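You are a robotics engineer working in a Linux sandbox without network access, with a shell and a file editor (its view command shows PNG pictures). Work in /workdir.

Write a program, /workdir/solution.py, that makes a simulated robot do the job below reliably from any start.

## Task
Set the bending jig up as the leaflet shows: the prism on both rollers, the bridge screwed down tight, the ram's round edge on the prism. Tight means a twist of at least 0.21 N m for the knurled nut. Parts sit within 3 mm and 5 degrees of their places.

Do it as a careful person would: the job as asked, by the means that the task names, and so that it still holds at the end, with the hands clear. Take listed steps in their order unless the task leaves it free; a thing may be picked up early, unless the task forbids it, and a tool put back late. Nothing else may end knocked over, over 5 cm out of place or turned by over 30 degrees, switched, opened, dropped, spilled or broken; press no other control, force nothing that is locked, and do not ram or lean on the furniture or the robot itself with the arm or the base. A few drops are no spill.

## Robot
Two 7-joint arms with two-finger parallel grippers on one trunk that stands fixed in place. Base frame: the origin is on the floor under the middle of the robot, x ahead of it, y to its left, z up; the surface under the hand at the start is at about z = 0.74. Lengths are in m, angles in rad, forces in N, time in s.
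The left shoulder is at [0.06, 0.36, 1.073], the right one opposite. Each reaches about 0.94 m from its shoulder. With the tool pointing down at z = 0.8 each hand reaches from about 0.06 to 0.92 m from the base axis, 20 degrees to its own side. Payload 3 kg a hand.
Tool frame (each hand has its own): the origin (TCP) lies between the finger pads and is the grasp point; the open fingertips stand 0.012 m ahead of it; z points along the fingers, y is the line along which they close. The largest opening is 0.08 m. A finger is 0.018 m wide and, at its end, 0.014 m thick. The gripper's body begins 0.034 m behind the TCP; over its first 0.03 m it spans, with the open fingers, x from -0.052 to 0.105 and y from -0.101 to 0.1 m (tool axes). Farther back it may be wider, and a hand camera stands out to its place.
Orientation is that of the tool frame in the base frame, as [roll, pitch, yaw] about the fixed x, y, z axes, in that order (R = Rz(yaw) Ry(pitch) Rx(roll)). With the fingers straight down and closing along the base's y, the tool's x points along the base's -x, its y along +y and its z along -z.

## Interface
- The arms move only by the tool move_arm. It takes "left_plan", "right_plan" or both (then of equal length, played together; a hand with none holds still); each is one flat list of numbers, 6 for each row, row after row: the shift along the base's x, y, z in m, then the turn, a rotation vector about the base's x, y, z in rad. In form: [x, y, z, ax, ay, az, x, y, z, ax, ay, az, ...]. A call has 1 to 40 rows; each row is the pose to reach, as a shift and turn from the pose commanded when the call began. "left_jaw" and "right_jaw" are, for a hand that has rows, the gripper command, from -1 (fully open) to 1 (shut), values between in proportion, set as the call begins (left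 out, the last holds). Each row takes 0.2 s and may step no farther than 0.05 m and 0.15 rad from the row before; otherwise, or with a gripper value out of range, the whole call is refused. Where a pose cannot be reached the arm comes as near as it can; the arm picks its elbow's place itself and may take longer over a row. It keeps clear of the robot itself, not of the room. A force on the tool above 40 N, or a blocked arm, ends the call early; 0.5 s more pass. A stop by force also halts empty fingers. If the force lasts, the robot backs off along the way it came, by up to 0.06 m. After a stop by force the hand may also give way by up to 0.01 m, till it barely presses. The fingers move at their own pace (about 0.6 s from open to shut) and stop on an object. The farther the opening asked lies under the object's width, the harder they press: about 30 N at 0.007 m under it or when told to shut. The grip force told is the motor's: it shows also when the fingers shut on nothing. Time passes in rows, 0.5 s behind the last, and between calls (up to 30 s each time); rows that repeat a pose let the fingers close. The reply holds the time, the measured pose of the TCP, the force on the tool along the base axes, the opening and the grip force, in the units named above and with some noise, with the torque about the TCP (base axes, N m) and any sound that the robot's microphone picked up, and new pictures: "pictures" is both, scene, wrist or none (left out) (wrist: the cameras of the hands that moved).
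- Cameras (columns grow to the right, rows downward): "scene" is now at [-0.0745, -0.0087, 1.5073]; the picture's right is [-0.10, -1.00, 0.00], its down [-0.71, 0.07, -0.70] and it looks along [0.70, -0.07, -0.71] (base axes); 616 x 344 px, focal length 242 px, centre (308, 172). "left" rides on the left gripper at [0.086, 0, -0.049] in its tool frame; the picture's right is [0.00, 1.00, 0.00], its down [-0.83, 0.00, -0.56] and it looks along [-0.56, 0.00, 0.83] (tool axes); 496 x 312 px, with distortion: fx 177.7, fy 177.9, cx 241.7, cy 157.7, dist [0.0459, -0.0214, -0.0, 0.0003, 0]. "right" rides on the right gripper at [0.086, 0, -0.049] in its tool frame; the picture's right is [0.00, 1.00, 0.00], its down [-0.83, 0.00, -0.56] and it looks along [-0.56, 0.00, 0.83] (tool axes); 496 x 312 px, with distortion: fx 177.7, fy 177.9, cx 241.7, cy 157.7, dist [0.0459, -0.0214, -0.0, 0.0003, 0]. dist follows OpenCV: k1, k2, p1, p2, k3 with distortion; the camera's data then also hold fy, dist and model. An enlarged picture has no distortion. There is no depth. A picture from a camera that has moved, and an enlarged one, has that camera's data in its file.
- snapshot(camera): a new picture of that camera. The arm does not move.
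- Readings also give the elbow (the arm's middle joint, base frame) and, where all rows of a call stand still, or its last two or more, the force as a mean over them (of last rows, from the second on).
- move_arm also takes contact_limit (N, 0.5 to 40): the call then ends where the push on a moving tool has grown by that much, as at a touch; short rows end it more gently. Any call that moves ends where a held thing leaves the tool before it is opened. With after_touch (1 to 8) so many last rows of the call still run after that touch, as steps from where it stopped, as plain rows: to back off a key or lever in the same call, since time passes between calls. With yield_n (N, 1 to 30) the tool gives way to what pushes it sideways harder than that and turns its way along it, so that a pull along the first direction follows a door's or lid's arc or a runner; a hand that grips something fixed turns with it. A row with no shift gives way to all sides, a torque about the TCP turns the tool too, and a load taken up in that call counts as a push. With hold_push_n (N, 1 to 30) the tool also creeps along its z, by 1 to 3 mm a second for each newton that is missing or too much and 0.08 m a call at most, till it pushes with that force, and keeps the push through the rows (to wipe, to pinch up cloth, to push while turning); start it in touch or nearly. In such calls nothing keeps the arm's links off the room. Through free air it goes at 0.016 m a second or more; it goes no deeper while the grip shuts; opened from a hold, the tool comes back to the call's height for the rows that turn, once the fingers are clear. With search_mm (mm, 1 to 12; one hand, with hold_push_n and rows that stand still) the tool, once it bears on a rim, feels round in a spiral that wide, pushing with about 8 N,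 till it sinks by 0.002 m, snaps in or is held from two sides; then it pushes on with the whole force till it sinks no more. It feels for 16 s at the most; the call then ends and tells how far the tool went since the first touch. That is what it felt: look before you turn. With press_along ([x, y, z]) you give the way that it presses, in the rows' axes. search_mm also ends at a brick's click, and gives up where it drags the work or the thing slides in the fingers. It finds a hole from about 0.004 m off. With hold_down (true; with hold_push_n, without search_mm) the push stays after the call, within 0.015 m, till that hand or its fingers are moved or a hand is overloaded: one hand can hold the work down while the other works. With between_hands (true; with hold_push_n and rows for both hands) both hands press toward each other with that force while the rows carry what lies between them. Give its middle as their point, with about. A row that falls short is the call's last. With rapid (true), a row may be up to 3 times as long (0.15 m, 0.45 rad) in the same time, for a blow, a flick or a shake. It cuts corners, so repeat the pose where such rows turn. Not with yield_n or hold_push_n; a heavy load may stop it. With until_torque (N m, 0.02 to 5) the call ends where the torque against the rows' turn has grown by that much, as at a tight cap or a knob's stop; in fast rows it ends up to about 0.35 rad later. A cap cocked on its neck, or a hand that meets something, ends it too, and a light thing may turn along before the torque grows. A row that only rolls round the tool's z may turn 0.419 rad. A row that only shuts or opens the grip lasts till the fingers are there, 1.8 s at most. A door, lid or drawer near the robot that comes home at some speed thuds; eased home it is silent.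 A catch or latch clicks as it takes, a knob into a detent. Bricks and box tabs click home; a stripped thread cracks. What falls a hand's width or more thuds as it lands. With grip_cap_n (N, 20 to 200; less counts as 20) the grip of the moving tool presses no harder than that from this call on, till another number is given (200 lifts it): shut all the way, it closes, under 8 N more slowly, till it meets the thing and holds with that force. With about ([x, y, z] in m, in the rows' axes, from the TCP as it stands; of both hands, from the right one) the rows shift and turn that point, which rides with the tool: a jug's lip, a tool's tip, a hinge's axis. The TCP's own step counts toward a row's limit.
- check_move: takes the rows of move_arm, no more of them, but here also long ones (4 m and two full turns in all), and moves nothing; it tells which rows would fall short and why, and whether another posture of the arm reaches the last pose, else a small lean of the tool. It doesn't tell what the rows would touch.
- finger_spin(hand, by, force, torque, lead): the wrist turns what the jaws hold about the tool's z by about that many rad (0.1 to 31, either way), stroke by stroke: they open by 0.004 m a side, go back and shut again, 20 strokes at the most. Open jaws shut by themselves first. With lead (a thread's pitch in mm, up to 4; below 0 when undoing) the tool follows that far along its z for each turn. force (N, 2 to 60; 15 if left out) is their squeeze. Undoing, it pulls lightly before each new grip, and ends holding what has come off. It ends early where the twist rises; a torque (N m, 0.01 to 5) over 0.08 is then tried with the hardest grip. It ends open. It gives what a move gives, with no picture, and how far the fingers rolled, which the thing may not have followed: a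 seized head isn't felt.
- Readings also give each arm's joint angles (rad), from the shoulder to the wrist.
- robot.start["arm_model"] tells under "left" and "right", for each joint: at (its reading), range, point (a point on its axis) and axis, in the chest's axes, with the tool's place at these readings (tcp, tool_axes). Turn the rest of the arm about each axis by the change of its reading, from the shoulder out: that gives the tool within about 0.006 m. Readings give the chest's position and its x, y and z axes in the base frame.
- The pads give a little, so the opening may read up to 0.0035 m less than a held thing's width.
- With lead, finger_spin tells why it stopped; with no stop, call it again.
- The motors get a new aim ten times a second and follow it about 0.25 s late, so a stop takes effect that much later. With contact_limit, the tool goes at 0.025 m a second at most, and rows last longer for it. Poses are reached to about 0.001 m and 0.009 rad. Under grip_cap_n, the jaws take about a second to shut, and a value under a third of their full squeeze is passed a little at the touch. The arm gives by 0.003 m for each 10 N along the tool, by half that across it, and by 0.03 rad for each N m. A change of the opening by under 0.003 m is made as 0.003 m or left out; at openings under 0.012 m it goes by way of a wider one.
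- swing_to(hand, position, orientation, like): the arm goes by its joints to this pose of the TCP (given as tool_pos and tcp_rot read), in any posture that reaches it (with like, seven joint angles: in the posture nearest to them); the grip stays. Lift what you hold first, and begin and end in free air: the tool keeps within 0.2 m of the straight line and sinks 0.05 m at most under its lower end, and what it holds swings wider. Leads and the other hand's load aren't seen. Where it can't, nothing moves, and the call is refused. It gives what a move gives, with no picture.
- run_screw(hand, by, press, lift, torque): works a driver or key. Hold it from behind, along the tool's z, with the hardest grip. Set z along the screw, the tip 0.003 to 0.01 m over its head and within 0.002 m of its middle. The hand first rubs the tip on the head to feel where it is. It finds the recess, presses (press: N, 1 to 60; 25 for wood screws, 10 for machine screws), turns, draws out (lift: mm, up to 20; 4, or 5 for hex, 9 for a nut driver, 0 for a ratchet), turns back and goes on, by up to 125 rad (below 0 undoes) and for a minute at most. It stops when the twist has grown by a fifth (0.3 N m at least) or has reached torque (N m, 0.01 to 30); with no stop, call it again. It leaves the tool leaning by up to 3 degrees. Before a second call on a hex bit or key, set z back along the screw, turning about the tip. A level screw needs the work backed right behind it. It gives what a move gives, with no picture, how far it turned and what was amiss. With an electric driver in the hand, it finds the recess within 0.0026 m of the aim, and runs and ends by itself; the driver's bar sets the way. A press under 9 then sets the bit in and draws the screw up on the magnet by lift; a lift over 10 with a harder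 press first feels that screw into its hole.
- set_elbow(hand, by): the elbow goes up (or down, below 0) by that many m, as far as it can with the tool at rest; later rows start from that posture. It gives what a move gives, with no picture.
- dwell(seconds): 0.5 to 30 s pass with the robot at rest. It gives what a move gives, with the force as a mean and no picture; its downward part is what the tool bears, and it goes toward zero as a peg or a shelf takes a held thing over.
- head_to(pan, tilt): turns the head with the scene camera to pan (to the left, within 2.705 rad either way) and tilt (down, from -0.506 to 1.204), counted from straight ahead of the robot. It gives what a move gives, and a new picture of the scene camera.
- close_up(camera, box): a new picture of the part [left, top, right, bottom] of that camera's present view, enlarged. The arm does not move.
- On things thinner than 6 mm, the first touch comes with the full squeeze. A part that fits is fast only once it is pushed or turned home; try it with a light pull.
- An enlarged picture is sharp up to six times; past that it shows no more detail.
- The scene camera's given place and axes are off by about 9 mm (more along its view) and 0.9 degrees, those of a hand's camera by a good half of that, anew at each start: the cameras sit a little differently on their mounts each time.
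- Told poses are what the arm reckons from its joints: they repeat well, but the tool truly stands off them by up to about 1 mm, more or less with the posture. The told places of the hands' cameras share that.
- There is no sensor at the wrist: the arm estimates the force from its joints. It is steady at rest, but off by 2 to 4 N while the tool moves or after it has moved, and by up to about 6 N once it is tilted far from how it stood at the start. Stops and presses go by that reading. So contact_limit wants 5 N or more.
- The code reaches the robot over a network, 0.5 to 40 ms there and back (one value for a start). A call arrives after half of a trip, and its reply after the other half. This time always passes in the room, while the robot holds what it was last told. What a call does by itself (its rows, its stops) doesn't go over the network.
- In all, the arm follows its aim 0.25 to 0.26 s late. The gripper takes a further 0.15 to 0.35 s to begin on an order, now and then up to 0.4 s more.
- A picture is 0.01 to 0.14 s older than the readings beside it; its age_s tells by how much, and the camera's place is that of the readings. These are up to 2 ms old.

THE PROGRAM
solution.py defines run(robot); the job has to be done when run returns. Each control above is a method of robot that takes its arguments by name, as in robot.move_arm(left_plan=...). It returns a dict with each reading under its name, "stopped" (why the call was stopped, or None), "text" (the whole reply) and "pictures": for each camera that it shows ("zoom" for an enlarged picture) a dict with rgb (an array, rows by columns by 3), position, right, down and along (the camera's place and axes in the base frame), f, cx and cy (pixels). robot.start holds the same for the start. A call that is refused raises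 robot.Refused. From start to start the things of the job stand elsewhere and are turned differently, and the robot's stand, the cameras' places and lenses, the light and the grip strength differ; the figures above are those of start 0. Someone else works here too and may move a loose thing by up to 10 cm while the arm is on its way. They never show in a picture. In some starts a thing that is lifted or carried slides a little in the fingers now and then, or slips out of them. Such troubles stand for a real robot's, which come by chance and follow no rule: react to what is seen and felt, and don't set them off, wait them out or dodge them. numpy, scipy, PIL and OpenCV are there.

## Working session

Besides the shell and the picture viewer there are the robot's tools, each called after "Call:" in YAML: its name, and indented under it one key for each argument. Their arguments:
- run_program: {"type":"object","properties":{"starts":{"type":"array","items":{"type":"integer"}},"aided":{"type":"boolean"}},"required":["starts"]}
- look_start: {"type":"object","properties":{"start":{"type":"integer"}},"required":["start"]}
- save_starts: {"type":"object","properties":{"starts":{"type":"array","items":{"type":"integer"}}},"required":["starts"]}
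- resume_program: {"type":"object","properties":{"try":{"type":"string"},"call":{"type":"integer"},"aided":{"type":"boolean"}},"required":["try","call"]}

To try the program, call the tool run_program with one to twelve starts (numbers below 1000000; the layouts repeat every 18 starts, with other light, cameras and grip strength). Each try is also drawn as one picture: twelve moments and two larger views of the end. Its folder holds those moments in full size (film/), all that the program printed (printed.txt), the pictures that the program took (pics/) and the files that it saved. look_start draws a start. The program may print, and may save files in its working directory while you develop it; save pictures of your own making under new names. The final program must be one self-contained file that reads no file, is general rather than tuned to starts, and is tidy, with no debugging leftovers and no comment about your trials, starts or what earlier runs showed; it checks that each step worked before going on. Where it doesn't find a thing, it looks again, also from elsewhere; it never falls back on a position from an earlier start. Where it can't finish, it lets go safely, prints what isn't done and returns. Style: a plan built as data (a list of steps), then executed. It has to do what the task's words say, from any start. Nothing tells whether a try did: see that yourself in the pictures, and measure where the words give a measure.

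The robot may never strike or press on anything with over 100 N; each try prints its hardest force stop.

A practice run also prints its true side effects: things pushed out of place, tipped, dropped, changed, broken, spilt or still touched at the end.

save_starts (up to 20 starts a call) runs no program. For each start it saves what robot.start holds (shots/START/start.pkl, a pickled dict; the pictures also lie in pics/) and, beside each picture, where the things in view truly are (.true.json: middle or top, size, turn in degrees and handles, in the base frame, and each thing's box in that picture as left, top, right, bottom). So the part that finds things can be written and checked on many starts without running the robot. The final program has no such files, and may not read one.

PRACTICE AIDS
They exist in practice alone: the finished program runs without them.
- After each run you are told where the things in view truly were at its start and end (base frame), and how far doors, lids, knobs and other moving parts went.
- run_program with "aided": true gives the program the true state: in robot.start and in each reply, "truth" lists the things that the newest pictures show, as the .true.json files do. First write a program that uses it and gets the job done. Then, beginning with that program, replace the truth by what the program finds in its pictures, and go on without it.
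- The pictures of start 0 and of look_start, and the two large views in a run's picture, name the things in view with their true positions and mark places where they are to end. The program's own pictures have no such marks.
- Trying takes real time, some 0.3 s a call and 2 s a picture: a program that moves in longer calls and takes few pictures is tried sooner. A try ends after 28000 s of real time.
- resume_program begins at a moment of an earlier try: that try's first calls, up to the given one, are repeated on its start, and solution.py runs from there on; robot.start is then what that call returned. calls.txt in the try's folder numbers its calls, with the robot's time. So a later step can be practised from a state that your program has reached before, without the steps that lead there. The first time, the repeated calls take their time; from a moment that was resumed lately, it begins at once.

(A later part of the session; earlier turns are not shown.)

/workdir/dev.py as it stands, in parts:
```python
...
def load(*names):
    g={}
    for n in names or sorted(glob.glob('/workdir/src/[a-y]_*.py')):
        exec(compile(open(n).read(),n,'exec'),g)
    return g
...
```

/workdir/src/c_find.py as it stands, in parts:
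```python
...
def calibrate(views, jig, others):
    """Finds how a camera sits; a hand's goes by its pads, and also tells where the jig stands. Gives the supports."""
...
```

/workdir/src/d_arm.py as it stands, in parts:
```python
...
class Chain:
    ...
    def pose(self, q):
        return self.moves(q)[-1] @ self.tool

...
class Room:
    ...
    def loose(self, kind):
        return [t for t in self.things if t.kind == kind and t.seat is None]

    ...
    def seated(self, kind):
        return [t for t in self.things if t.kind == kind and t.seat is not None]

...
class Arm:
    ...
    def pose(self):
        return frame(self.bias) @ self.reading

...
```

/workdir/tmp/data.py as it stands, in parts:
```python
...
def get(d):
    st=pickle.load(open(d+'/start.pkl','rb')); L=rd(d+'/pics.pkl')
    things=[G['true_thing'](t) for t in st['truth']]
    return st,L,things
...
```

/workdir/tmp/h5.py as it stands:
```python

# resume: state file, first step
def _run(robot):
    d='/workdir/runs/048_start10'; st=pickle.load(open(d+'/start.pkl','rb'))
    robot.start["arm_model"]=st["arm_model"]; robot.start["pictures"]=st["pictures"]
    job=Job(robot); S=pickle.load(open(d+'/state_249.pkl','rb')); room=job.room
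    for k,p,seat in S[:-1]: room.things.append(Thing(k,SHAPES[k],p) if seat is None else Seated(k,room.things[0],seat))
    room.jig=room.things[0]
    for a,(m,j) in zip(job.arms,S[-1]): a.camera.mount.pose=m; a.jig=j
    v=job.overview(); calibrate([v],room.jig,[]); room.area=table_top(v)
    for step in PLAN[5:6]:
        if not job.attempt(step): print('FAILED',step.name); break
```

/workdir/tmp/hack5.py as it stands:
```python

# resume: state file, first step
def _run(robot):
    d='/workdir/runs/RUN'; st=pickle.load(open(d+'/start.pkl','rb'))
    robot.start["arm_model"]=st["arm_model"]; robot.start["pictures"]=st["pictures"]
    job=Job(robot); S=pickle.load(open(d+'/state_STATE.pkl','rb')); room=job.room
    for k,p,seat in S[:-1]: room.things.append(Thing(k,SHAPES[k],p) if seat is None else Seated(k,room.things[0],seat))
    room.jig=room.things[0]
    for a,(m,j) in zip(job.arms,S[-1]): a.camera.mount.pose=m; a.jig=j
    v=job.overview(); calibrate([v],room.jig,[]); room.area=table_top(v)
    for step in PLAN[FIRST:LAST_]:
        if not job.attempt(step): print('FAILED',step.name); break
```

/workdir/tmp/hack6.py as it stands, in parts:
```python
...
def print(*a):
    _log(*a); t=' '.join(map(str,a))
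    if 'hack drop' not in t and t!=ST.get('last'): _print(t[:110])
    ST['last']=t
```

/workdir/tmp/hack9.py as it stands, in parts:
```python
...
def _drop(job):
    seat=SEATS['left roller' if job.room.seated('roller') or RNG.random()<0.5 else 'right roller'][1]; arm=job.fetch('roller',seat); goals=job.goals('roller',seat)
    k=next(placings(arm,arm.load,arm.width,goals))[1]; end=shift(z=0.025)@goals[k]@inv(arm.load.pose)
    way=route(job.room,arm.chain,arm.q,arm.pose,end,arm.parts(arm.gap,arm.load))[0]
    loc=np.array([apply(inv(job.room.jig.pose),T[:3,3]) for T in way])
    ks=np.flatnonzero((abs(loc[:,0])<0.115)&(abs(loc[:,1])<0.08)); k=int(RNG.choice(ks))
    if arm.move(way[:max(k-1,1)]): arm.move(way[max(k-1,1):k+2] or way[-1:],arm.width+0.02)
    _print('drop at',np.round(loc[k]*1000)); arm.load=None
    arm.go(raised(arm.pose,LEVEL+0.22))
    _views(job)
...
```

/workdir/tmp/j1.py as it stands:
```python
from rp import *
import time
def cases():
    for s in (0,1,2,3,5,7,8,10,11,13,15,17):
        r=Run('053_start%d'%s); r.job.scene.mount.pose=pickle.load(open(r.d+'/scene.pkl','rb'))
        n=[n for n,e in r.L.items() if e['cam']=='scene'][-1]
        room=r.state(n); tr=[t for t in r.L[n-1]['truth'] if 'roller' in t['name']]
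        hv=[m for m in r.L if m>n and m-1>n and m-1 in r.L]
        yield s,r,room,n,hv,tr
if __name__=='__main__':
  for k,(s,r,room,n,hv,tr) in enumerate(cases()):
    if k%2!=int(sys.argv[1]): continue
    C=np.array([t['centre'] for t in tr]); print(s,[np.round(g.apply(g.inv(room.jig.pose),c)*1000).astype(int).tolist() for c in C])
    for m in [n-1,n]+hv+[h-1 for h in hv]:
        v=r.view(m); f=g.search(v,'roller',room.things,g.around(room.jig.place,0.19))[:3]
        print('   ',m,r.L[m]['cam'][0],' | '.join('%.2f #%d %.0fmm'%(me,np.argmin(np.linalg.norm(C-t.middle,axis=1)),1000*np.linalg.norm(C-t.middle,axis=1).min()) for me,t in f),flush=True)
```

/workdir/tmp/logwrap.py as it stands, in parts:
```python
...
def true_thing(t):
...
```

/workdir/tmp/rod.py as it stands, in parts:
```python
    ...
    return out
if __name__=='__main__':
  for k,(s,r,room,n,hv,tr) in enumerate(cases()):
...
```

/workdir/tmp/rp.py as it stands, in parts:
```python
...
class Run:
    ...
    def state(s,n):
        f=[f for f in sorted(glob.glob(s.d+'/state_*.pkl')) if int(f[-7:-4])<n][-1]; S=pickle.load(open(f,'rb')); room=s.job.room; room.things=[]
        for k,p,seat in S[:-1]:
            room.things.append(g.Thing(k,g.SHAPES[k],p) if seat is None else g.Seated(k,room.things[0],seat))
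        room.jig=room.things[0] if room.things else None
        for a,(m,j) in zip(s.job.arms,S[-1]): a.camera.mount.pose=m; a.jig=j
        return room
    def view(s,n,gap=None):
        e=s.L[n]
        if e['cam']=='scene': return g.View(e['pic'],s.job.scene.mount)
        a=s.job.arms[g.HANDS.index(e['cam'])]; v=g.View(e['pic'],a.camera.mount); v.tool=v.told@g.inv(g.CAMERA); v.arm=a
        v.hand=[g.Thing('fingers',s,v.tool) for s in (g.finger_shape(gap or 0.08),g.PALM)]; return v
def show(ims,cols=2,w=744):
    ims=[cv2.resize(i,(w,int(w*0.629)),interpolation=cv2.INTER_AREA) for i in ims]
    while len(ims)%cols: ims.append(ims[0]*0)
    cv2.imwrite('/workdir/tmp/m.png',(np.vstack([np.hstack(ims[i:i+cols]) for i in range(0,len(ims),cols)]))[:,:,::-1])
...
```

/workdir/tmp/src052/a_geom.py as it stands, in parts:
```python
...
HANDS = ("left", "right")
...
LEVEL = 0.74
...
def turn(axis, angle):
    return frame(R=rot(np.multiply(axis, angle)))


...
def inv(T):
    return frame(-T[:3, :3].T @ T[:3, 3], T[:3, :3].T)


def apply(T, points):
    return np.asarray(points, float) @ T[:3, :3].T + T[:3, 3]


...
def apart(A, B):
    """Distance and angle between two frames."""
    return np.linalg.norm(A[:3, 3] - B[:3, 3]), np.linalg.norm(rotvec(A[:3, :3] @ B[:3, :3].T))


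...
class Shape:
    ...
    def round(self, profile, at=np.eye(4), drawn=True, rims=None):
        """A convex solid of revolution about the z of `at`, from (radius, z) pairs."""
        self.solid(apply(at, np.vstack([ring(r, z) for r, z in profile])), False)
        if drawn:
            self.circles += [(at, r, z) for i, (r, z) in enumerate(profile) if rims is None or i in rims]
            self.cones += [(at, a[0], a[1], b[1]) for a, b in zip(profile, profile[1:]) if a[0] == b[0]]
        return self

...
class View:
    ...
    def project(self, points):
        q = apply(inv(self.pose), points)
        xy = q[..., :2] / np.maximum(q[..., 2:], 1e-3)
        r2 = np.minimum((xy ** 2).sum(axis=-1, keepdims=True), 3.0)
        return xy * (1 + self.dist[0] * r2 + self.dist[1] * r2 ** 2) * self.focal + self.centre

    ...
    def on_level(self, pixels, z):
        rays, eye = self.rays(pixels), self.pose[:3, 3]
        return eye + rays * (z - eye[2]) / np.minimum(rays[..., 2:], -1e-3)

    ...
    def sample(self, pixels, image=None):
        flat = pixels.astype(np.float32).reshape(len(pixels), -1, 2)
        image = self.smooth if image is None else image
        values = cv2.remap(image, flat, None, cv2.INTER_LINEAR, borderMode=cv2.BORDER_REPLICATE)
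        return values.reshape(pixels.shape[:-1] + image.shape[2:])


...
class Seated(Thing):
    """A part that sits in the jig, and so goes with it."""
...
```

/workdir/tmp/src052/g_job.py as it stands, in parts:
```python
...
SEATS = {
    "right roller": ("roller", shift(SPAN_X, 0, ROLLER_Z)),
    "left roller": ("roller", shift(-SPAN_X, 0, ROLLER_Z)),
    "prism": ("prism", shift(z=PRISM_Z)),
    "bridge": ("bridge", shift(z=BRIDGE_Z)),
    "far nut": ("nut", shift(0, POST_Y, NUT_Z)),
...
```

Call:
run_program:
  starts: [0,2,4,5,6,8,9,10,12,14,15,16]
  aided: true

```text
start 0: the program ran to its end; ended at 144 s after 73 calls; force stops 0; side effects: none; picture: runs/054_start0/film.png
truly, at the start (base frame, m): support roller middle [0.646, 0.282, 0.761], turned -101.0 degrees; support roller middle [0.635, 0.222, 0.761], turned -101.0 degrees; concrete prism middle [0.63, -0.34, 0.76], turned 69.0 degrees; blue bridge middle [0.751, -0.205, 0.749], turned 106.0 degrees; loading ram middle [0.535, -0.081, 0.75], turned -71.0 degrees; knurled nut middle [0.53, 0.081, 0.747], turned -88.0 degrees; knurled nut middle [0.815, 0.137, 0.747], turned 62.0 degrees; parts board middle [0.675, 0.245, 0.75], turned -101.0 degrees; wooden holder middle [0.793, -0.3, 0.754], turned -90.0 degrees; bending jig base middle [0.758, -0.01, 0.81], turned -90.0 degrees
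truly, at the end (base frame, m): support roller middle [0.758, 0.04, 0.78], turned -90.0 degrees; support roller middle [0.758, -0.06, 0.78], turned -90.0 degrees; concrete prism middle [0.63, -0.34, 0.76], turned 69.0 degrees; blue bridge middle [0.751, -0.205, 0.749], turned 106.0 degrees; loading ram middle [0.535, -0.081, 0.75], turned -71.0 degrees; knurled nut middle [0.53, 0.081, 0.747], turned -88.0 degrees; knurled nut middle [0.815, 0.137, 0.747], turned 62.0 degrees; bending jig base middle [0.758, -0.01, 0.81], turned -90.0 degrees; leaflet middle [0.997, 0.013, 0.873], turned -104.0 degrees; wooden holder middle [0.793, -0.3, 0.754], turned -90.0 degrees; parts board middle [0.675, 0.245, 0.75], turned -101.0 degrees
drop at [-50.  -1.  73.]
drop at [ 48.  -2. 164.]
The jig is set up.

start 2: the program ran to its end; ended at 142 s after 75 calls; force stops 0; side effects: none; picture: runs/054_start2/film.png
truly, at the start (base frame, m): support roller middle [0.586, 0.299, 0.761], turned -105.0 degrees; support roller middle [0.57, 0.239, 0.761], turned -105.0 degrees; concrete prism middle [0.431, -0.095, 0.76], turned 49.0 degrees; blue bridge middle [0.567, -0.286, 0.749], turned -65.0 degrees; loading ram middle [0.722, -0.158, 0.75], turned -151.0 degrees; knurled nut middle [0.652, 0.328, 0.752], turned 175.0 degrees; knurled nut middle [0.639, -0.097, 0.747], turned 94.0 degrees; parts board middle [0.612, 0.26, 0.75], turned -105.0 degrees; wooden holder middle [0.693, -0.25, 0.754], turned -90.0 degrees; bending jig base middle [0.658, 0.04, 0.81], turned -90.0 degrees; leaflet middle [0.853, 0.144, 0.873], turned -91.0 degrees
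truly, at the end (base frame, m): support roller middle [0.658, 0.089, 0.78], turned -90.0 degrees; support roller middle [0.65, 0.004, 0.763], turned 84.0 degrees; concrete prism middle [0.431, -0.095, 0.76], turned 49.0 degrees; blue bridge middle [0.567, -0.286, 0.749], turned -65.0 degrees; loading ram middle [0.722, -0.158, 0.75], turned -151.0 degrees; knurled nut middle [0.652, 0.328, 0.752], turned 175.0 degrees; knurled nut middle [0.639, -0.097, 0.747], turned 94.0 degrees; bending jig base middle [0.658, 0.04, 0.81], turned -90.0 degrees; leaflet middle [0.853, 0.144, 0.873], turned -91.0 degrees; parts board middle [0.611, 0.259, 0.75], turned -105.0 degrees; wooden holder middle [0.693, -0.25, 0.754], turned -90.0 degrees
drop at [-50.  -0.  73.]
drop at [ 50.  -0. 200.]
The jig is set up.

start 4: the program ran to its end; ended at 162 s after 86 calls; force stops 0; side effects: none; picture: runs/054_start4/film.png
truly, at the start (base frame, m): support roller middle [0.532, 0.209, 0.761], turned -113.0 degrees; support roller middle [0.508, 0.152, 0.761], turned -113.0 degrees; concrete prism middle [0.475, -0.028, 0.76], turned -47.0 degrees; blue bridge middle [0.595, -0.322, 0.749], turned -158.0 degrees; loading ram middle [0.793, -0.027, 0.75], turned 101.0 degrees; knurled nut middle [0.712, 0.206, 0.747], turned -151.0 degrees; knurled nut middle [0.772, 0.101, 0.747], turned -149.0 degrees; parts board middle [0.552, 0.167, 0.75], turned -113.0 degrees; bending jig base middle [0.658, -0.06, 0.81], turned -90.0 degrees; wooden holder middle [0.693, -0.35, 0.754], turned -90.0 degrees
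truly, at the end (base frame, m): support roller middle [0.658, -0.11, 0.78], turned -90.0 degrees; support roller middle [0.598, 0.048, 0.745], turned -99.0 degrees; concrete prism middle [0.475, -0.028, 0.76], turned -47.0 degrees; blue bridge middle [0.595, -0.322, 0.749], turned -158.0 degrees; loading ram middle [0.793, -0.027, 0.75], turned 101.0 degrees; knurled nut middle [0.712, 0.206, 0.747], turned -151.0 degrees; knurled nut middle [0.772, 0.101, 0.747], turned -149.0 degrees; bending jig base middle [0.658, -0.06, 0.81], turned -90.0 degrees; wooden holder middle [0.693, -0.35, 0.754], turned -90.0 degrees; leaflet middle [0.961, -0.087, 0.873], turned -89.0 degrees; parts board middle [0.552, 0.167, 0.75], turned -113.0 degrees
drop at [-105.  -50.  150.]
The jig is set up.

start 5: the program ran to its end; ended at 152 s after 73 calls; force stops 0; side effects: none; picture: runs/054_start5/film.png
truly, at the start (base frame, m): support roller middle [0.774, 0.224, 0.761], turned -94.0 degrees; support roller middle [0.769, 0.163, 0.761], turned -94.0 degrees; concrete prism middle [0.623, -0.276, 0.76], turned -85.0 degrees; blue bridge middle [0.878, -0.119, 0.749], turned 8.0 degrees; loading ram middle [0.59, -0.121, 0.75], turned -36.0 degrees; knurled nut middle [0.654, 0.012, 0.747], turned 81.0 degrees; knurled nut middle [0.606, 0.184, 0.747], turned 161.0 degrees; bending jig base middle [0.758, -0.01, 0.81], turned -90.0 degrees; wooden holder middle [0.793, -0.3, 0.754], turned -90.0 degrees
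truly, at the end (base frame, m): support roller middle [0.755, -0.055, 0.785], turned 85.0 degrees; support roller middle [0.761, 0.066, 0.763], turned 115.0 degrees; concrete prism middle [0.623, -0.276, 0.76], turned -85.0 degrees; blue bridge middle [0.878, -0.119, 0.749], turned 8.0 degrees; loading ram middle [0.59, -0.121, 0.75], turned -36.0 degrees; knurled nut middle [0.654, 0.012, 0.747], turned 81.0 degrees; knurled nut middle [0.606, 0.184, 0.747], turned 161.0 degrees; bending jig base middle [0.758, -0.01, 0.81], turned -90.0 degrees; wooden holder middle [0.793, -0.3, 0.754], turned -90.0 degrees; leaflet middle [1.05, -0.023, 0.873], turned -87.0 degrees; parts board middle [0.807, 0.191, 0.75], turned -94.0 degrees
drop at [-63.   5. 150.]
drop at [48. -1. 74.]
The jig is set up.

start 6: the program ran to its end; ended at 145 s after 75 calls; force stops 0; side effects: none; picture: runs/054_start6/film.png
truly, at the start (base frame, m): support roller middle [0.725, 0.157, 0.761], turned -87.0 degrees; support roller middle [0.728, 0.095, 0.761], turned -87.0 degrees; concrete prism middle [0.623, -0.101, 0.76], turned -78.0 degrees; blue bridge middle [0.548, -0.275, 0.749], turned -138.0 degrees; loading ram middle [0.812, -0.295, 0.75], turned 126.0 degrees; knurled nut middle [0.845, 0.143, 0.75], turned -76.0 degrees; knurled nut middle [0.632, 0.077, 0.747], turned 93.0 degrees; bending jig base middle [0.758, -0.11, 0.81], turned -90.0 degrees; wooden holder middle [0.793, -0.4, 0.754], turned -90.0 degrees; parts board middle [0.761, 0.128, 0.75], turned -87.0 degrees
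truly, at the end (base frame, m): support roller middle [0.749, -0.106, 0.763], turned -90.0 degrees; support roller middle [0.752, -0.144, 0.763], turned -91.0 degrees; concrete prism middle [0.623, -0.101, 0.76], turned -78.0 degrees; blue bridge middle [0.548, -0.275, 0.749], turned -138.0 degrees; loading ram middle [0.812, -0.295, 0.75], turned 126.0 degrees; knurled nut middle [0.845, 0.143, 0.75], turned -76.0 degrees; knurled nut middle [0.632, 0.077, 0.747], turned 93.0 degrees; bending jig base middle [0.758, -0.11, 0.81], turned -90.0 degrees; leaflet middle [0.979, -0.108, 0.873], turned -91.0 degrees; wooden holder middle [0.793, -0.4, 0.754], turned -90.0 degrees; parts board middle [0.761, 0.128, 0.75], turned -87.0 degrees
drop at [ 14.  -5. 150.]
drop at [ 50.  -3. 150.]
The jig is set up.

start 8: the program ran to its end; ended at 147 s after 82 calls; force stops 0; side effects: none; picture: runs/054_start8/film.png
truly, at the start (base frame, m): support roller middle [0.689, 0.294, 0.761], turned -89.0 degrees; support roller middle [0.69, 0.233, 0.761], turned -89.0 degrees; concrete prism middle [0.599, -0.202, 0.76], turned 32.0 degrees; blue bridge middle [0.781, -0.147, 0.749], turned 57.0 degrees; loading ram middle [0.569, -0.064, 0.75], turned 59.0 degrees; knurled nut middle [0.533, 0.306, 0.747], turned 119.0 degrees; knurled nut middle [0.851, 0.27, 0.747], turned -29.0 degrees; wooden holder middle [0.743, -0.25, 0.754], turned -90.0 degrees; bending jig base middle [0.708, 0.04, 0.81], turned -90.0 degrees
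truly, at the end (base frame, m): support roller middle [0.709, -0.01, 0.78], turned -90.0 degrees; support roller middle [0.708, 0.09, 0.78], turned -91.0 degrees; concrete prism middle [0.599, -0.202, 0.76], turned 32.0 degrees; blue bridge middle [0.781, -0.147, 0.749], turned 57.0 degrees; loading ram middle [0.569, -0.064, 0.75], turned 59.0 degrees; knurled nut middle [0.533, 0.306, 0.747], turned 119.0 degrees; knurled nut middle [0.851, 0.27, 0.747], turned -29.0 degrees; bending jig base middle [0.708, 0.04, 0.81], turned -90.0 degrees; wooden holder middle [0.743, -0.25, 0.754], turned -90.0 degrees; parts board middle [0.725, 0.265, 0.75], turned -89.0 degrees; leaflet middle [1.0, 0.075, 0.873], turned -94.0 degrees
drop at [-50.   1.  73.]
The jig is set up.

start 9: the program ran to its end; ended at 137 s after 72 calls; force stops 0; side effects: none; picture: runs/054_start9/film.png
truly, at the start (base frame, m): support roller middle [0.7, 0.343, 0.761], turned -90.0 degrees; support roller middle [0.7, 0.282, 0.761], turned -90.0 degrees; concrete prism middle [0.629, -0.151, 0.76], turned 98.0 degrees; blue bridge middle [0.804, -0.114, 0.749], turned -96.0 degrees; loading ram middle [0.529, -0.093, 0.75], turned -45.0 degrees; knurled nut middle [0.587, 0.162, 0.747], turned 35.0 degrees; knurled nut middle [0.609, 0.412, 0.747], turned -28.0 degrees; wooden holder middle [0.743, -0.2, 0.754], turned -90.0 degrees; bending jig base middle [0.708, 0.09, 0.81], turned -90.0 degrees; parts board middle [0.735, 0.312, 0.75], turned -90.0 degrees
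truly, at the end (base frame, m): support roller middle [0.707, 0.058, 0.763], turned 87.0 degrees; support roller middle [0.708, 0.14, 0.78], turned -90.0 degrees; concrete prism middle [0.629, -0.151, 0.76], turned 98.0 degrees; blue bridge middle [0.804, -0.114, 0.749], turned -96.0 degrees; loading ram middle [0.529, -0.093, 0.75], turned -45.0 degrees; knurled nut middle [0.587, 0.162, 0.747], turned 35.0 degrees; knurled nut middle [0.609, 0.412, 0.747], turned -28.0 degrees; bending jig base middle [0.708, 0.09, 0.81], turned -90.0 degrees; parts board middle [0.735, 0.313, 0.75], turned -90.0 degrees; wooden holder middle [0.743, -0.2, 0.754], turned -90.0 degrees; leaflet middle [0.994, 0.112, 0.873], turned -89.0 degrees
drop at [ 50.  -0. 150.]
drop at [-50.  -1.  73.]
The jig is set up.

start 10: the program ran to its end; ended at 163 s after 89 calls; force stops 0; side effects: none; picture: runs/054_start10/film.png
truly, at the start (base frame, m): support roller middle [0.645, 0.287, 0.761], turned -103.0 degrees; support roller middle [0.632, 0.227, 0.761], turned -103.0 degrees; concrete prism middle [0.498, -0.177, 0.76], turned 72.0 degrees; blue bridge middle [0.633, -0.182, 0.749], turned 80.0 degrees; loading ram middle [0.668, -0.413, 0.75], turned 95.0 degrees; knurled nut middle [0.462, 0.264, 0.747], turned -79.0 degrees; knurled nut middle [0.712, 0.119, 0.747], turned -12.0 degrees; parts board middle [0.673, 0.249, 0.75], turned -103.0 degrees; wooden holder middle [0.693, -0.3, 0.754], turned -90.0 degrees; bending jig base middle [0.658, -0.01, 0.81], turned -90.0 degrees; leaflet middle [0.91, 0.015, 0.873], turned -94.0 degrees
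truly, at the end (base frame, m): support roller middle [0.659, -0.06, 0.78], turned -90.0 degrees; support roller middle [0.66, 0.17, 0.745], turned 84.0 degrees; concrete prism middle [0.498, -0.177, 0.76], turned 72.0 degrees; blue bridge middle [0.633, -0.182, 0.749], turned 80.0 degrees; loading ram middle [0.668, -0.413, 0.75], turned 95.0 degrees; knurled nut middle [0.462, 0.264, 0.747], turned -79.0 degrees; knurled nut middle [0.712, 0.119, 0.747], turned -12.0 degrees; bending jig base middle [0.658, -0.01, 0.81], turned -90.0 degrees; wooden holder middle [0.693, -0.3, 0.754], turned -90.0 degrees; leaflet middle [0.91, 0.015, 0.873], turned -94.0 degrees; parts board middle [0.672, 0.248, 0.75], turned -102.0 degrees
drop at [-50.  -0.  99.]
The jig is set up.

start 12: the program ran to its end; ended at 155 s after 82 calls; force stops 0; side effects: none; picture: runs/054_start12/film.png
truly, at the start (base frame, m): support roller middle [0.581, 0.282, 0.761], turned -100.0 degrees; support roller middle [0.57, 0.221, 0.761], turned -100.0 degrees; concrete prism middle [0.532, -0.251, 0.76], turned 116.0 degrees; blue bridge middle [0.694, -0.14, 0.749], turned -122.0 degrees; loading ram middle [0.93, -0.233, 0.75], turned 86.0 degrees; knurled nut middle [0.671, 0.407, 0.747], turned 116.0 degrees; knurled nut middle [0.666, 0.316, 0.749], turned 47.0 degrees; parts board middle [0.61, 0.246, 0.75], turned -100.0 degrees; wooden holder middle [0.743, -0.25, 0.754], turned -90.0 degrees; bending jig base middle [0.708, 0.04, 0.81], turned -90.0 degrees
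truly, at the end (base frame, m): support roller middle [0.708, -0.01, 0.78], turned -90.0 degrees; support roller middle [0.667, 0.155, 0.745], turned -103.0 degrees; concrete prism middle [0.532, -0.251, 0.76], turned 116.0 degrees; blue bridge middle [0.694, -0.14, 0.749], turned -122.0 degrees; loading ram middle [0.93, -0.233, 0.75], turned 86.0 degrees; knurled nut middle [0.671, 0.407, 0.747], turned 116.0 degrees; knurled nut middle [0.667, 0.316, 0.749], turned 47.0 degrees; bending jig base middle [0.708, 0.04, 0.81], turned -90.0 degrees; parts board middle [0.61, 0.246, 0.75], turned -100.0 degrees; wooden holder middle [0.743, -0.25, 0.754], turned -90.0 degrees; leaflet middle [0.955, 0.164, 0.873], turned -74.0 degrees
drop at [-77. -28. 150.]
The jig is set up.

start 14: the program ran to its end; ended at 140 s after 72 calls; force stops 0; side effects: none; picture: runs/054_start14/film.png
truly, at the start (base frame, m): support roller middle [0.731, 0.316, 0.761], turned -98.0 degrees; support roller middle [0.722, 0.255, 0.761], turned -98.0 degrees; concrete prism middle [0.506, -0.096, 0.76], turned 123.0 degrees; blue bridge middle [0.864, -0.193, 0.749], turned -3.0 degrees; loading ram middle [0.639, -0.319, 0.75], turned -131.0 degrees; knurled nut middle [0.831, 0.114, 0.747], turned 177.0 degrees; knurled nut middle [0.604, 0.397, 0.747], turned -58.0 degrees; wooden holder middle [0.743, -0.25, 0.754], turned -90.0 degrees; parts board middle [0.761, 0.281, 0.75], turned -98.0 degrees; bending jig base middle [0.708, 0.04, 0.81], turned -90.0 degrees
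truly, at the end (base frame, m): support roller middle [0.708, 0.09, 0.78], turned -90.0 degrees; support roller middle [0.709, 0.006, 0.763], turned 89.0 degrees; concrete prism middle [0.506, -0.096, 0.76], turned 123.0 degrees; blue bridge middle [0.864, -0.193, 0.749], turned -3.0 degrees; loading ram middle [0.639, -0.319, 0.75], turned -131.0 degrees; knurled nut middle [0.831, 0.114, 0.747], turned 177.0 degrees; knurled nut middle [0.604, 0.397, 0.747], turned -58.0 degrees; bending jig base middle [0.708, 0.04, 0.81], turned -90.0 degrees; wooden holder middle [0.743, -0.25, 0.754], turned -90.0 degrees; parts board middle [0.761, 0.282, 0.75], turned -99.0 degrees; leaflet middle [0.992, 0.146, 0.873], turned -94.0 degrees
drop at [-50.  -0.  73.]
drop at [ 50.  -1. 150.]
The jig is set up.

start 15: the program ran to its end; ended at 150 s after 76 calls; force stops 0; side effects: none; picture: runs/054_start15/film.png
truly, at the start (base frame, m): support roller middle [0.717, 0.264, 0.761], turned -76.0 degrees; support roller middle [0.732, 0.205, 0.761], turned -76.0 degrees; concrete prism middle [0.543, -0.241, 0.76], turned -88.0 degrees; blue bridge middle [0.572, -0.057, 0.749], turned 17.0 degrees; loading ram middle [0.744, -0.391, 0.75], turned -13.0 degrees; knurled nut middle [0.811, -0.046, 0.747], turned 163.0 degrees; knurled nut middle [0.507, 0.163, 0.747], turned 148.0 degrees; wooden holder middle [0.743, -0.3, 0.754], turned -90.0 degrees; parts board middle [0.759, 0.243, 0.75], turned -76.0 degrees; bending jig base middle [0.708, -0.01, 0.81], turned -90.0 degrees
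truly, at the end (base frame, m): support roller middle [0.748, 0.106, 0.745], turned -66.0 degrees; support roller middle [0.708, -0.06, 0.78], turned -90.0 degrees; concrete prism middle [0.543, -0.241, 0.76], turned -88.0 degrees; blue bridge middle [0.572, -0.057, 0.749], turned 17.0 degrees; loading ram middle [0.744, -0.391, 0.75], turned -13.0 degrees; knurled nut middle [0.811, -0.046, 0.747], turned 163.0 degrees; knurled nut middle [0.507, 0.163, 0.747], turned 148.0 degrees; bending jig base middle [0.708, -0.01, 0.81], turned -90.0 degrees; wooden holder middle [0.743, -0.3, 0.754], turned -90.0 degrees; leaflet middle [0.983, 0.078, 0.873], turned -95.0 degrees; parts board middle [0.759, 0.244, 0.75], turned -76.0 degrees
drop at [-58.   3. 150.]
drop at [50. -0. 72.]
The jig is set up.

start 16: the program ran to its end; ended at 154 s after 80 calls; force stops 0; side effects: none; picture: runs/054_start16/film.png
truly, at the start (base frame, m): support roller middle [0.603, 0.331, 0.761], turned -111.0 degrees; support roller middle [0.581, 0.274, 0.761], turned -111.0 degrees; concrete prism middle [0.489, 0.086, 0.76], turned -161.0 degrees; blue bridge middle [0.474, -0.129, 0.749], turned -161.0 degrees; loading ram middle [0.683, -0.126, 0.75], turned -103.0 degrees; knurled nut middle [0.886, 0.315, 0.747], turned 1.0 degrees; knurled nut middle [0.672, 0.274, 0.755], turned -7.0 degrees; wooden holder middle [0.743, -0.25, 0.754], turned -90.0 degrees; bending jig base middle [0.708, 0.04, 0.81], turned -90.0 degrees; parts board middle [0.625, 0.29, 0.75], turned -111.0 degrees; leaflet middle [0.935, 0.01, 0.873], turned -99.0 degrees
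truly, at the end (base frame, m): support roller middle [0.709, -0.01, 0.78], turned -90.0 degrees; support roller middle [0.581, 0.274, 0.761], turned -111.0 degrees; concrete prism middle [0.489, 0.086, 0.76], turned -161.0 degrees; blue bridge middle [0.474, -0.129, 0.749], turned -161.0 degrees; loading ram middle [0.683, -0.126, 0.75], turned -103.0 degrees; knurled nut middle [0.886, 0.315, 0.747], turned 1.0 degrees; knurled nut middle [0.673, 0.274, 0.755], turned -7.0 degrees; bending jig base middle [0.708, 0.04, 0.81], turned -90.0 degrees; leaflet middle [0.935, 0.01, 0.873], turned -99.0 degrees; parts board middle [0.625, 0.29, 0.75], turned -111.0 degrees; wooden holder middle [0.743, -0.25, 0.754], turned -90.0 degrees
x the roller didn't come up (stopped in row 6 (left hand): the held thing left the tool; the commanded pose is
The jig is set up.
```

```bash
cd /workdir/tmp && cat data.py | head -40; cat > j6.py <<'EOF'
from rod import *
def cases2(prefix='054'):
    for d in sorted(glob.glob('/workdir/runs/%s_start*'%prefix)):
        r=Run(d.split('/')[-1]); ns=[n for n,e in sorted(r.L.items()) if e.get('tag')=='jigview']
        groups=[]
        for n in ns:
            if groups and n-groups[-1][-1]<=3: groups[-1].append(n)
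            else: groups.append([n])
        for gr in groups:
            room=r.state(10000); cam=r.L[gr[0]]['cam']; room.jig.pose=r.job.arms[HANDS.index(cam)].jig
            R=[n for n,e in sorted(r.L.items()) if e['cam']==cam][:6]; R=[n for n in R if n-1 in R]
            V=[r.view(n) for n in gr]; B=[min((r.view(x) for x in R),key=lambda x:apart(x.told,v.told)[0]) for v in V]
            tr={}
            for n in gr:
                for t in r.L[n]['truth']:
                    if 'roller' in t['name']: tr[tuple(np.round(t['centre'],2))]=t
            yield d.split('_')[-1],room,list(zip(V,B)),list(tr.values())
if __name__=='__main__':
    ims=[]
    for k,(s,room,pairs,tr) in enumerate(cases2()):
        print(k,s,[np.round(apply(inv(room.jig.pose),t['centre'])*1000).astype(int).tolist() for t in tr],[np.round(1000*apart(v.told,b.told)[0],1) for v,b in pairs],len(room.seated('roller')))
        if k in map(int,sys.argv[1:]):
            for v,b in pairs:
                px=np.dstack(np.meshgrid(*map(np.arange,v.size))); d=np.log((v.smooth+10)/(b.sample(b.project(v.on_level(px,LEVEL+0.025)))+10)); ims.append(np.uint8(np.clip(128+200*(d-np.median(d,axis=(0,1))),0,255)))
    show(ims,3,496)
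EOF
OMP_NUM_THREADS=1 python3 j6.py 1 3 5 17
```

```text
import pickle,sys,glob,os
sys.path.insert(0,'/workdir'); sys.path.insert(0,'/workdir/tmp')
import numpy as np, cv2
from dev import *
def rd(f):
    out=[]
    with open(f,'rb') as h:
        while True:
            try: out.append(pickle.load(h))
            except EOFError: return out
G=load(*sorted(glob.glob('/workdir/src/[a-y]_*.py')),'/workdir/tmp/logwrap.py')
g=type('g',(),G)
RUNS=sorted(glob.glob('/workdir/runs/01[56]_start*'))
SURVEYS=sorted(glob.glob('/workdir/runs/014_start*'))
def get(d):
    st=pickle.load(open(d+'/start.pkl','rb')); L=rd(d+'/pics.pkl')
    things=[G['true_thing'](t) for t in st['truth']]
    return st,L,things
def pv(T): return np.round(np.r_[T[:3,3]*1000,np.degrees(G['rotvec'](T))],2)
import json,re
class Lazy(dict):
    def __missing__(s,k):
        if k!='rgb': raise KeyError(k)
        s[k]=cv2.imread(s['file'])[:,:,::-1].copy(); return s[k]
def pictures(d):
    meta={e['n']:e for e in rd(d+'/pics.pkl')} if os.path.exists(d+'/pics.pkl') else {}
    ns=[int(l.split()[0]) for l in open(d+'/calls.txt') if re.search('snapshot|close_up',l)]
    fs=sorted([f for f in glob.glob(d+'/pics/*.png') if not os.path.basename(f).startswith('000_')],key=lambda f:int(os.path.basename(f).split('_')[0])); out={}
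    for n,f in zip(ns,fs):
        p=Lazy(json.load(open(f[:-3]+'json'))); p['file']=f; e=dict(meta.get(n,{}))
        for k in('position','right','down','along'): p[k]=np.array(p[k])
        cam=f[:-4].split('_')[-1]
        if cam=='zoom': cam=e.get('cam') or ('scene' if p['position'][2]>1.4 else last)
        if cam!='scene': last=cam
        e.update(n=n,pic=p,cam=cam); e.setdefault('tag',''); e.setdefault('truth',None); out[n]=e
    return outTraceback (most recent call last):
  File "/workdir/tmp/j6.py", line 20, in <module>
    for k,(s,room,pairs,tr) in enumerate(cases2()):
                               ~~~~~~~~~^^^^^^^^^^
  File "/workdir/tmp/j6.py", line 10, in cases2
    room=r.state(10000); cam=r.L[gr[0]]['cam']; room.jig.pose=r.job.arms[HANDS.index(cam)].jig
                                                ^^^^^^^^^^^^^
AttributeError: 'NoneType' object has no attribute 'pose' and no __dict__ for setting new attributes
```

```bash
cd /workdir; cat dev.sh tmp/r.sh; ls runs/054_start0 runs/054_start4 runs/053_start0; grep -h -A3 "=====" runs/054_start4/trace.txt | cut -c1-150 | head -30
```

```text
cd /workdir; cat src/[a-y]_*.py tmp/logwrap.py tmp/trace.py $1 > solution.py; python3 -c "import solution"
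# r.sh RUN STATE FIRST LAST [hack]
cd /workdir; sed "s/RUN/$1/; s/STATE/$2/; s/FIRST/$3/; s/LAST_/$4/" tmp/hack5.py > tmp/h5.py; sh dev.sh "tmp/h5.py $5"
runs/053_start0:
calls.txt
film
film.png
pics
pics.pkl
printed.txt
scene.pkl
solution.py
start.pkl
state_000.pkl
state_020.pkl
trace.txt

runs/054_start0:
calls.txt
film
film.png
pics
pics.pkl
printed.txt
solution.py
start.pkl
state_000.pkl
trace.txt

runs/054_start4:
calls.txt
film
film.png
pics
pics.pkl
printed.txt
solution.py
start.pkl
state_000.pkl
trace.txt
   0    0 ===== find the things
   3    6 survey 
      jig [660.8, -70.1, 810.0] yaw 90 tilt 0 err [2.8, -10.1, 0.0] tilt 0
      leaflet [966.1, -96.8, 872.5] yaw 91 tilt 0  
```

```bash
cd /workdir/tmp && cat > j6.py <<'EOF'
from rod import *
def rebuilt(r,cam):
    f=r.d+'/re_%s.pkl'%cam; room=r.job.room; arm=r.job.arms[HANDS.index(cam)]
    tr={(t['name'],tuple(t['centre'])):t for e in [r.start]+[r.L[n] for n in sorted(r.L)[:18]] for t in e['truth'] or []}
    room.things=[true_thing(t) for t in tr.values() if 'roller' not in t['name']]
    room.things=[t for k,t in enumerate(room.things) if not any(u.kind==t.kind and np.linalg.norm(u.middle-t.middle)<0.02 for u in room.things[:k])]
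    jig=room.jig=room.loose('jig')[0]; jig.pose = jig.pose @ turn(Z, np.pi * (jig.pose[0, 1] < 0))
    if not os.path.exists(f):
        R=[n for n,e in sorted(r.L.items()) if e['cam']==cam][:6]; R=[n for n in R if n+1 in R]
        print(calibrate([r.view(n) for n in R],jig,room.loose('leaflet'))); pickle.dump((arm.camera.mount.pose,jig.pose),open(f,'wb'))
    arm.camera.mount.pose,jig.pose=pickle.load(open(f,'rb'))
    if 'inspect True' in open(r.d+'/trace.txt').read(): room.things.append(Seated('roller',jig,SEATS['right roller'][1]))
    return room
def cases2(prefix='054',part=None):
    for k,d in enumerate(sorted(glob.glob('/workdir/runs/%s_start*'%prefix))):
        if part is not None and k%2!=part: continue
        r=Run(d.split('/')[-1]); ns=[n for n,e in sorted(r.L.items()) if e.get('tag')=='jigview']
        groups=[]
        for n in ns:
            if groups and n-groups[-1][-1]<=3: groups[-1].append(n)
            else: groups.append([n])
        for i,gr in enumerate(groups):
            cam=r.L[gr[0]]['cam']; room=rebuilt(r,cam)
            R=[n for n,e in sorted(r.L.items()) if e['cam']==cam][:6]; R=[n for n in R if n-1 in R]
            V=[r.view(n) for n in gr]; B=[min((r.view(x) for x in R),key=lambda x:apart(x.told,v.told)[0]) for v in V]
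            tr={}
            for n in gr:
                for t in r.L[n]['truth']:
                    if 'roller' in t['name']: tr[tuple(np.round(t['centre'],2))]=t
            yield d.split('_')[-1][5:]+'ab'[i],room,list(zip(V,B)),list(tr.values())
if __name__=='__main__':
    ims=[]
    for k,(s,room,pairs,tr) in enumerate(cases2()):
        print(k,s,[np.round(apply(inv(room.jig.pose),t['centre'])*1000).astype(int).tolist() for t in tr],[float(np.round(1000*apart(v.told,b.told)[0],1)) for v,b in pairs],len(room.seated('roller')))
        if s in sys.argv[1:]:
            for v,b in pairs:
                px=np.dstack(np.meshgrid(*map(np.arange,v.size))); d=np.log((v.smooth+10)/(b.sample(b.project(v.on_level(px,LEVEL+0.025)))+10)); ims.append(np.uint8(np.clip(128+200*(d-np.median(d,axis=(0,1))),0,255)))
    show(ims,3,496)
EOF
OMP_NUM_THREADS=1 python3 j6.py 5b 9b 12b 15b 2>&1 | tail -40
```

```text
[0.8096590909090909, 0.7964071856287425, 0.8511904761904762]
0 0a [[-50, 0, 40], [-232, -123, 21]] [0.7, 0.6, 0.7] 0
Traceback (most recent call last):
  File "/workdir/tmp/j6.py", line 33, in <module>
    for k,(s,room,pairs,tr) in enumerate(cases2()):
                               ~~~~~~~~~^^^^^^^^^^
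  File "/workdir/tmp/j6.py", line 23, in cases2
    cam=r.L[gr[0]]['cam']; room=rebuilt(r,cam)
                                ~~~~~~~^^^^^^^
  File "/workdir/tmp/j6.py", line 3, in rebuilt
    f=r.d+'/re_%s.pkl'%cam; room=r.job.room; arm=r.job.arms[HANDS.index(cam)]
                                                            ~~~~~~~~~~~^^^^^
ValueError: tuple.index(x): x not in tuple
```

```bash
cd /workdir/tmp && sed -i "s/if e.get('tag')=='jigview'\]/if e.get('tag')=='jigview' and e['cam']!='scene']/" j6.py && OMP_NUM_THREADS=1 python3 j6.py 5b 9b 12b 15b 2>&1 | grep -v '^\[0' | tail -40
```

```text
0 0a [[-50, 0, 40], [-232, -123, 21]] [0.7, 0.6, 0.7] 0
1 0b [[-50, 0, 40], [50, 0, 40]] [1.0, 0.9, 0.4] 0
2 10a [[50, 1, 40], [-237, -27, 21]] [1.1, 0.9, 0.7] 1
3 10b [[50, 1, 40], [-180, 2, 5]] [0.8, 0.6, 0.9] 1
4 12a [[51, 0, 40], [-182, -137, 21]] [1.6, 0.7, 1.3] 1
5 12b [[51, 0, 40], [-114, -40, 5]] [0.9, 0.8, 1.2] 1
6 14a [[-50, 0, 40], [-218, 15, 21]] [0.7, 0.7, 0.9] 0
7 14b [[-50, 0, 40], [34, 1, 23]] [0.3, 0.5, 0.2] 0
8 15a [[-115, 40, 5], [-216, 24, 21]] [0.6, 0.2, 1.2] 0
9 15b [[-115, 40, 5], [51, 0, 40]] [0.9, 0.6, 0.6] 0
10 16a [[51, 1, 40]] [1.4, 1.2, 1.2] 1
11 16b [[51, 1, 40], [-233, -127, 21]] [1.1, 0.3, 0.7] 1
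12 2a [[-49, 0, 40], [-199, -88, 21]] [0.5, 0.4, 0.9] 0
13 2b [[-49, 0, 40], [36, -8, 23]] [0.6, 1.2, 0.6] 0
14 4a [[49, 0, 40], [-215, -149, 21]] [0.2, 0.2, 0.5] 1
15 4b [[49, 0, 40], [-109, -60, 5]] [0.6, 1.0, 0.3] 1
16 5a [[-234, 17, 21], [-76, 4, 23]] [0.2, 0.5, 1.1] 0
17 5b [[45, -3, 45], [-76, 4, 23]] [0.6, 0.7, 0.3] 0
18 6a [[-266, -33, 21], [35, -6, 23]] [0.6, 0.8, 0.9] 0
19 6b [[-3, -9, 23], [35, -6, 23]] [0.4, 0.9, 0.3] 0
20 8a [[49, 0, 40], [-196, -19, 21]] [0.6, 0.9, 0.5] 1
21 8b [[49, 0, 40], [-51, -1, 40]] [1.0, 1.3, 0.8] 1
22 9a [[32, 0, 23], [-194, -7, 21]] [0.4, 0.3, 0.5] 0
23 9b [[32, 0, 23], [-50, 1, 40]] [0.6, 0.4, 0.5] 0
```

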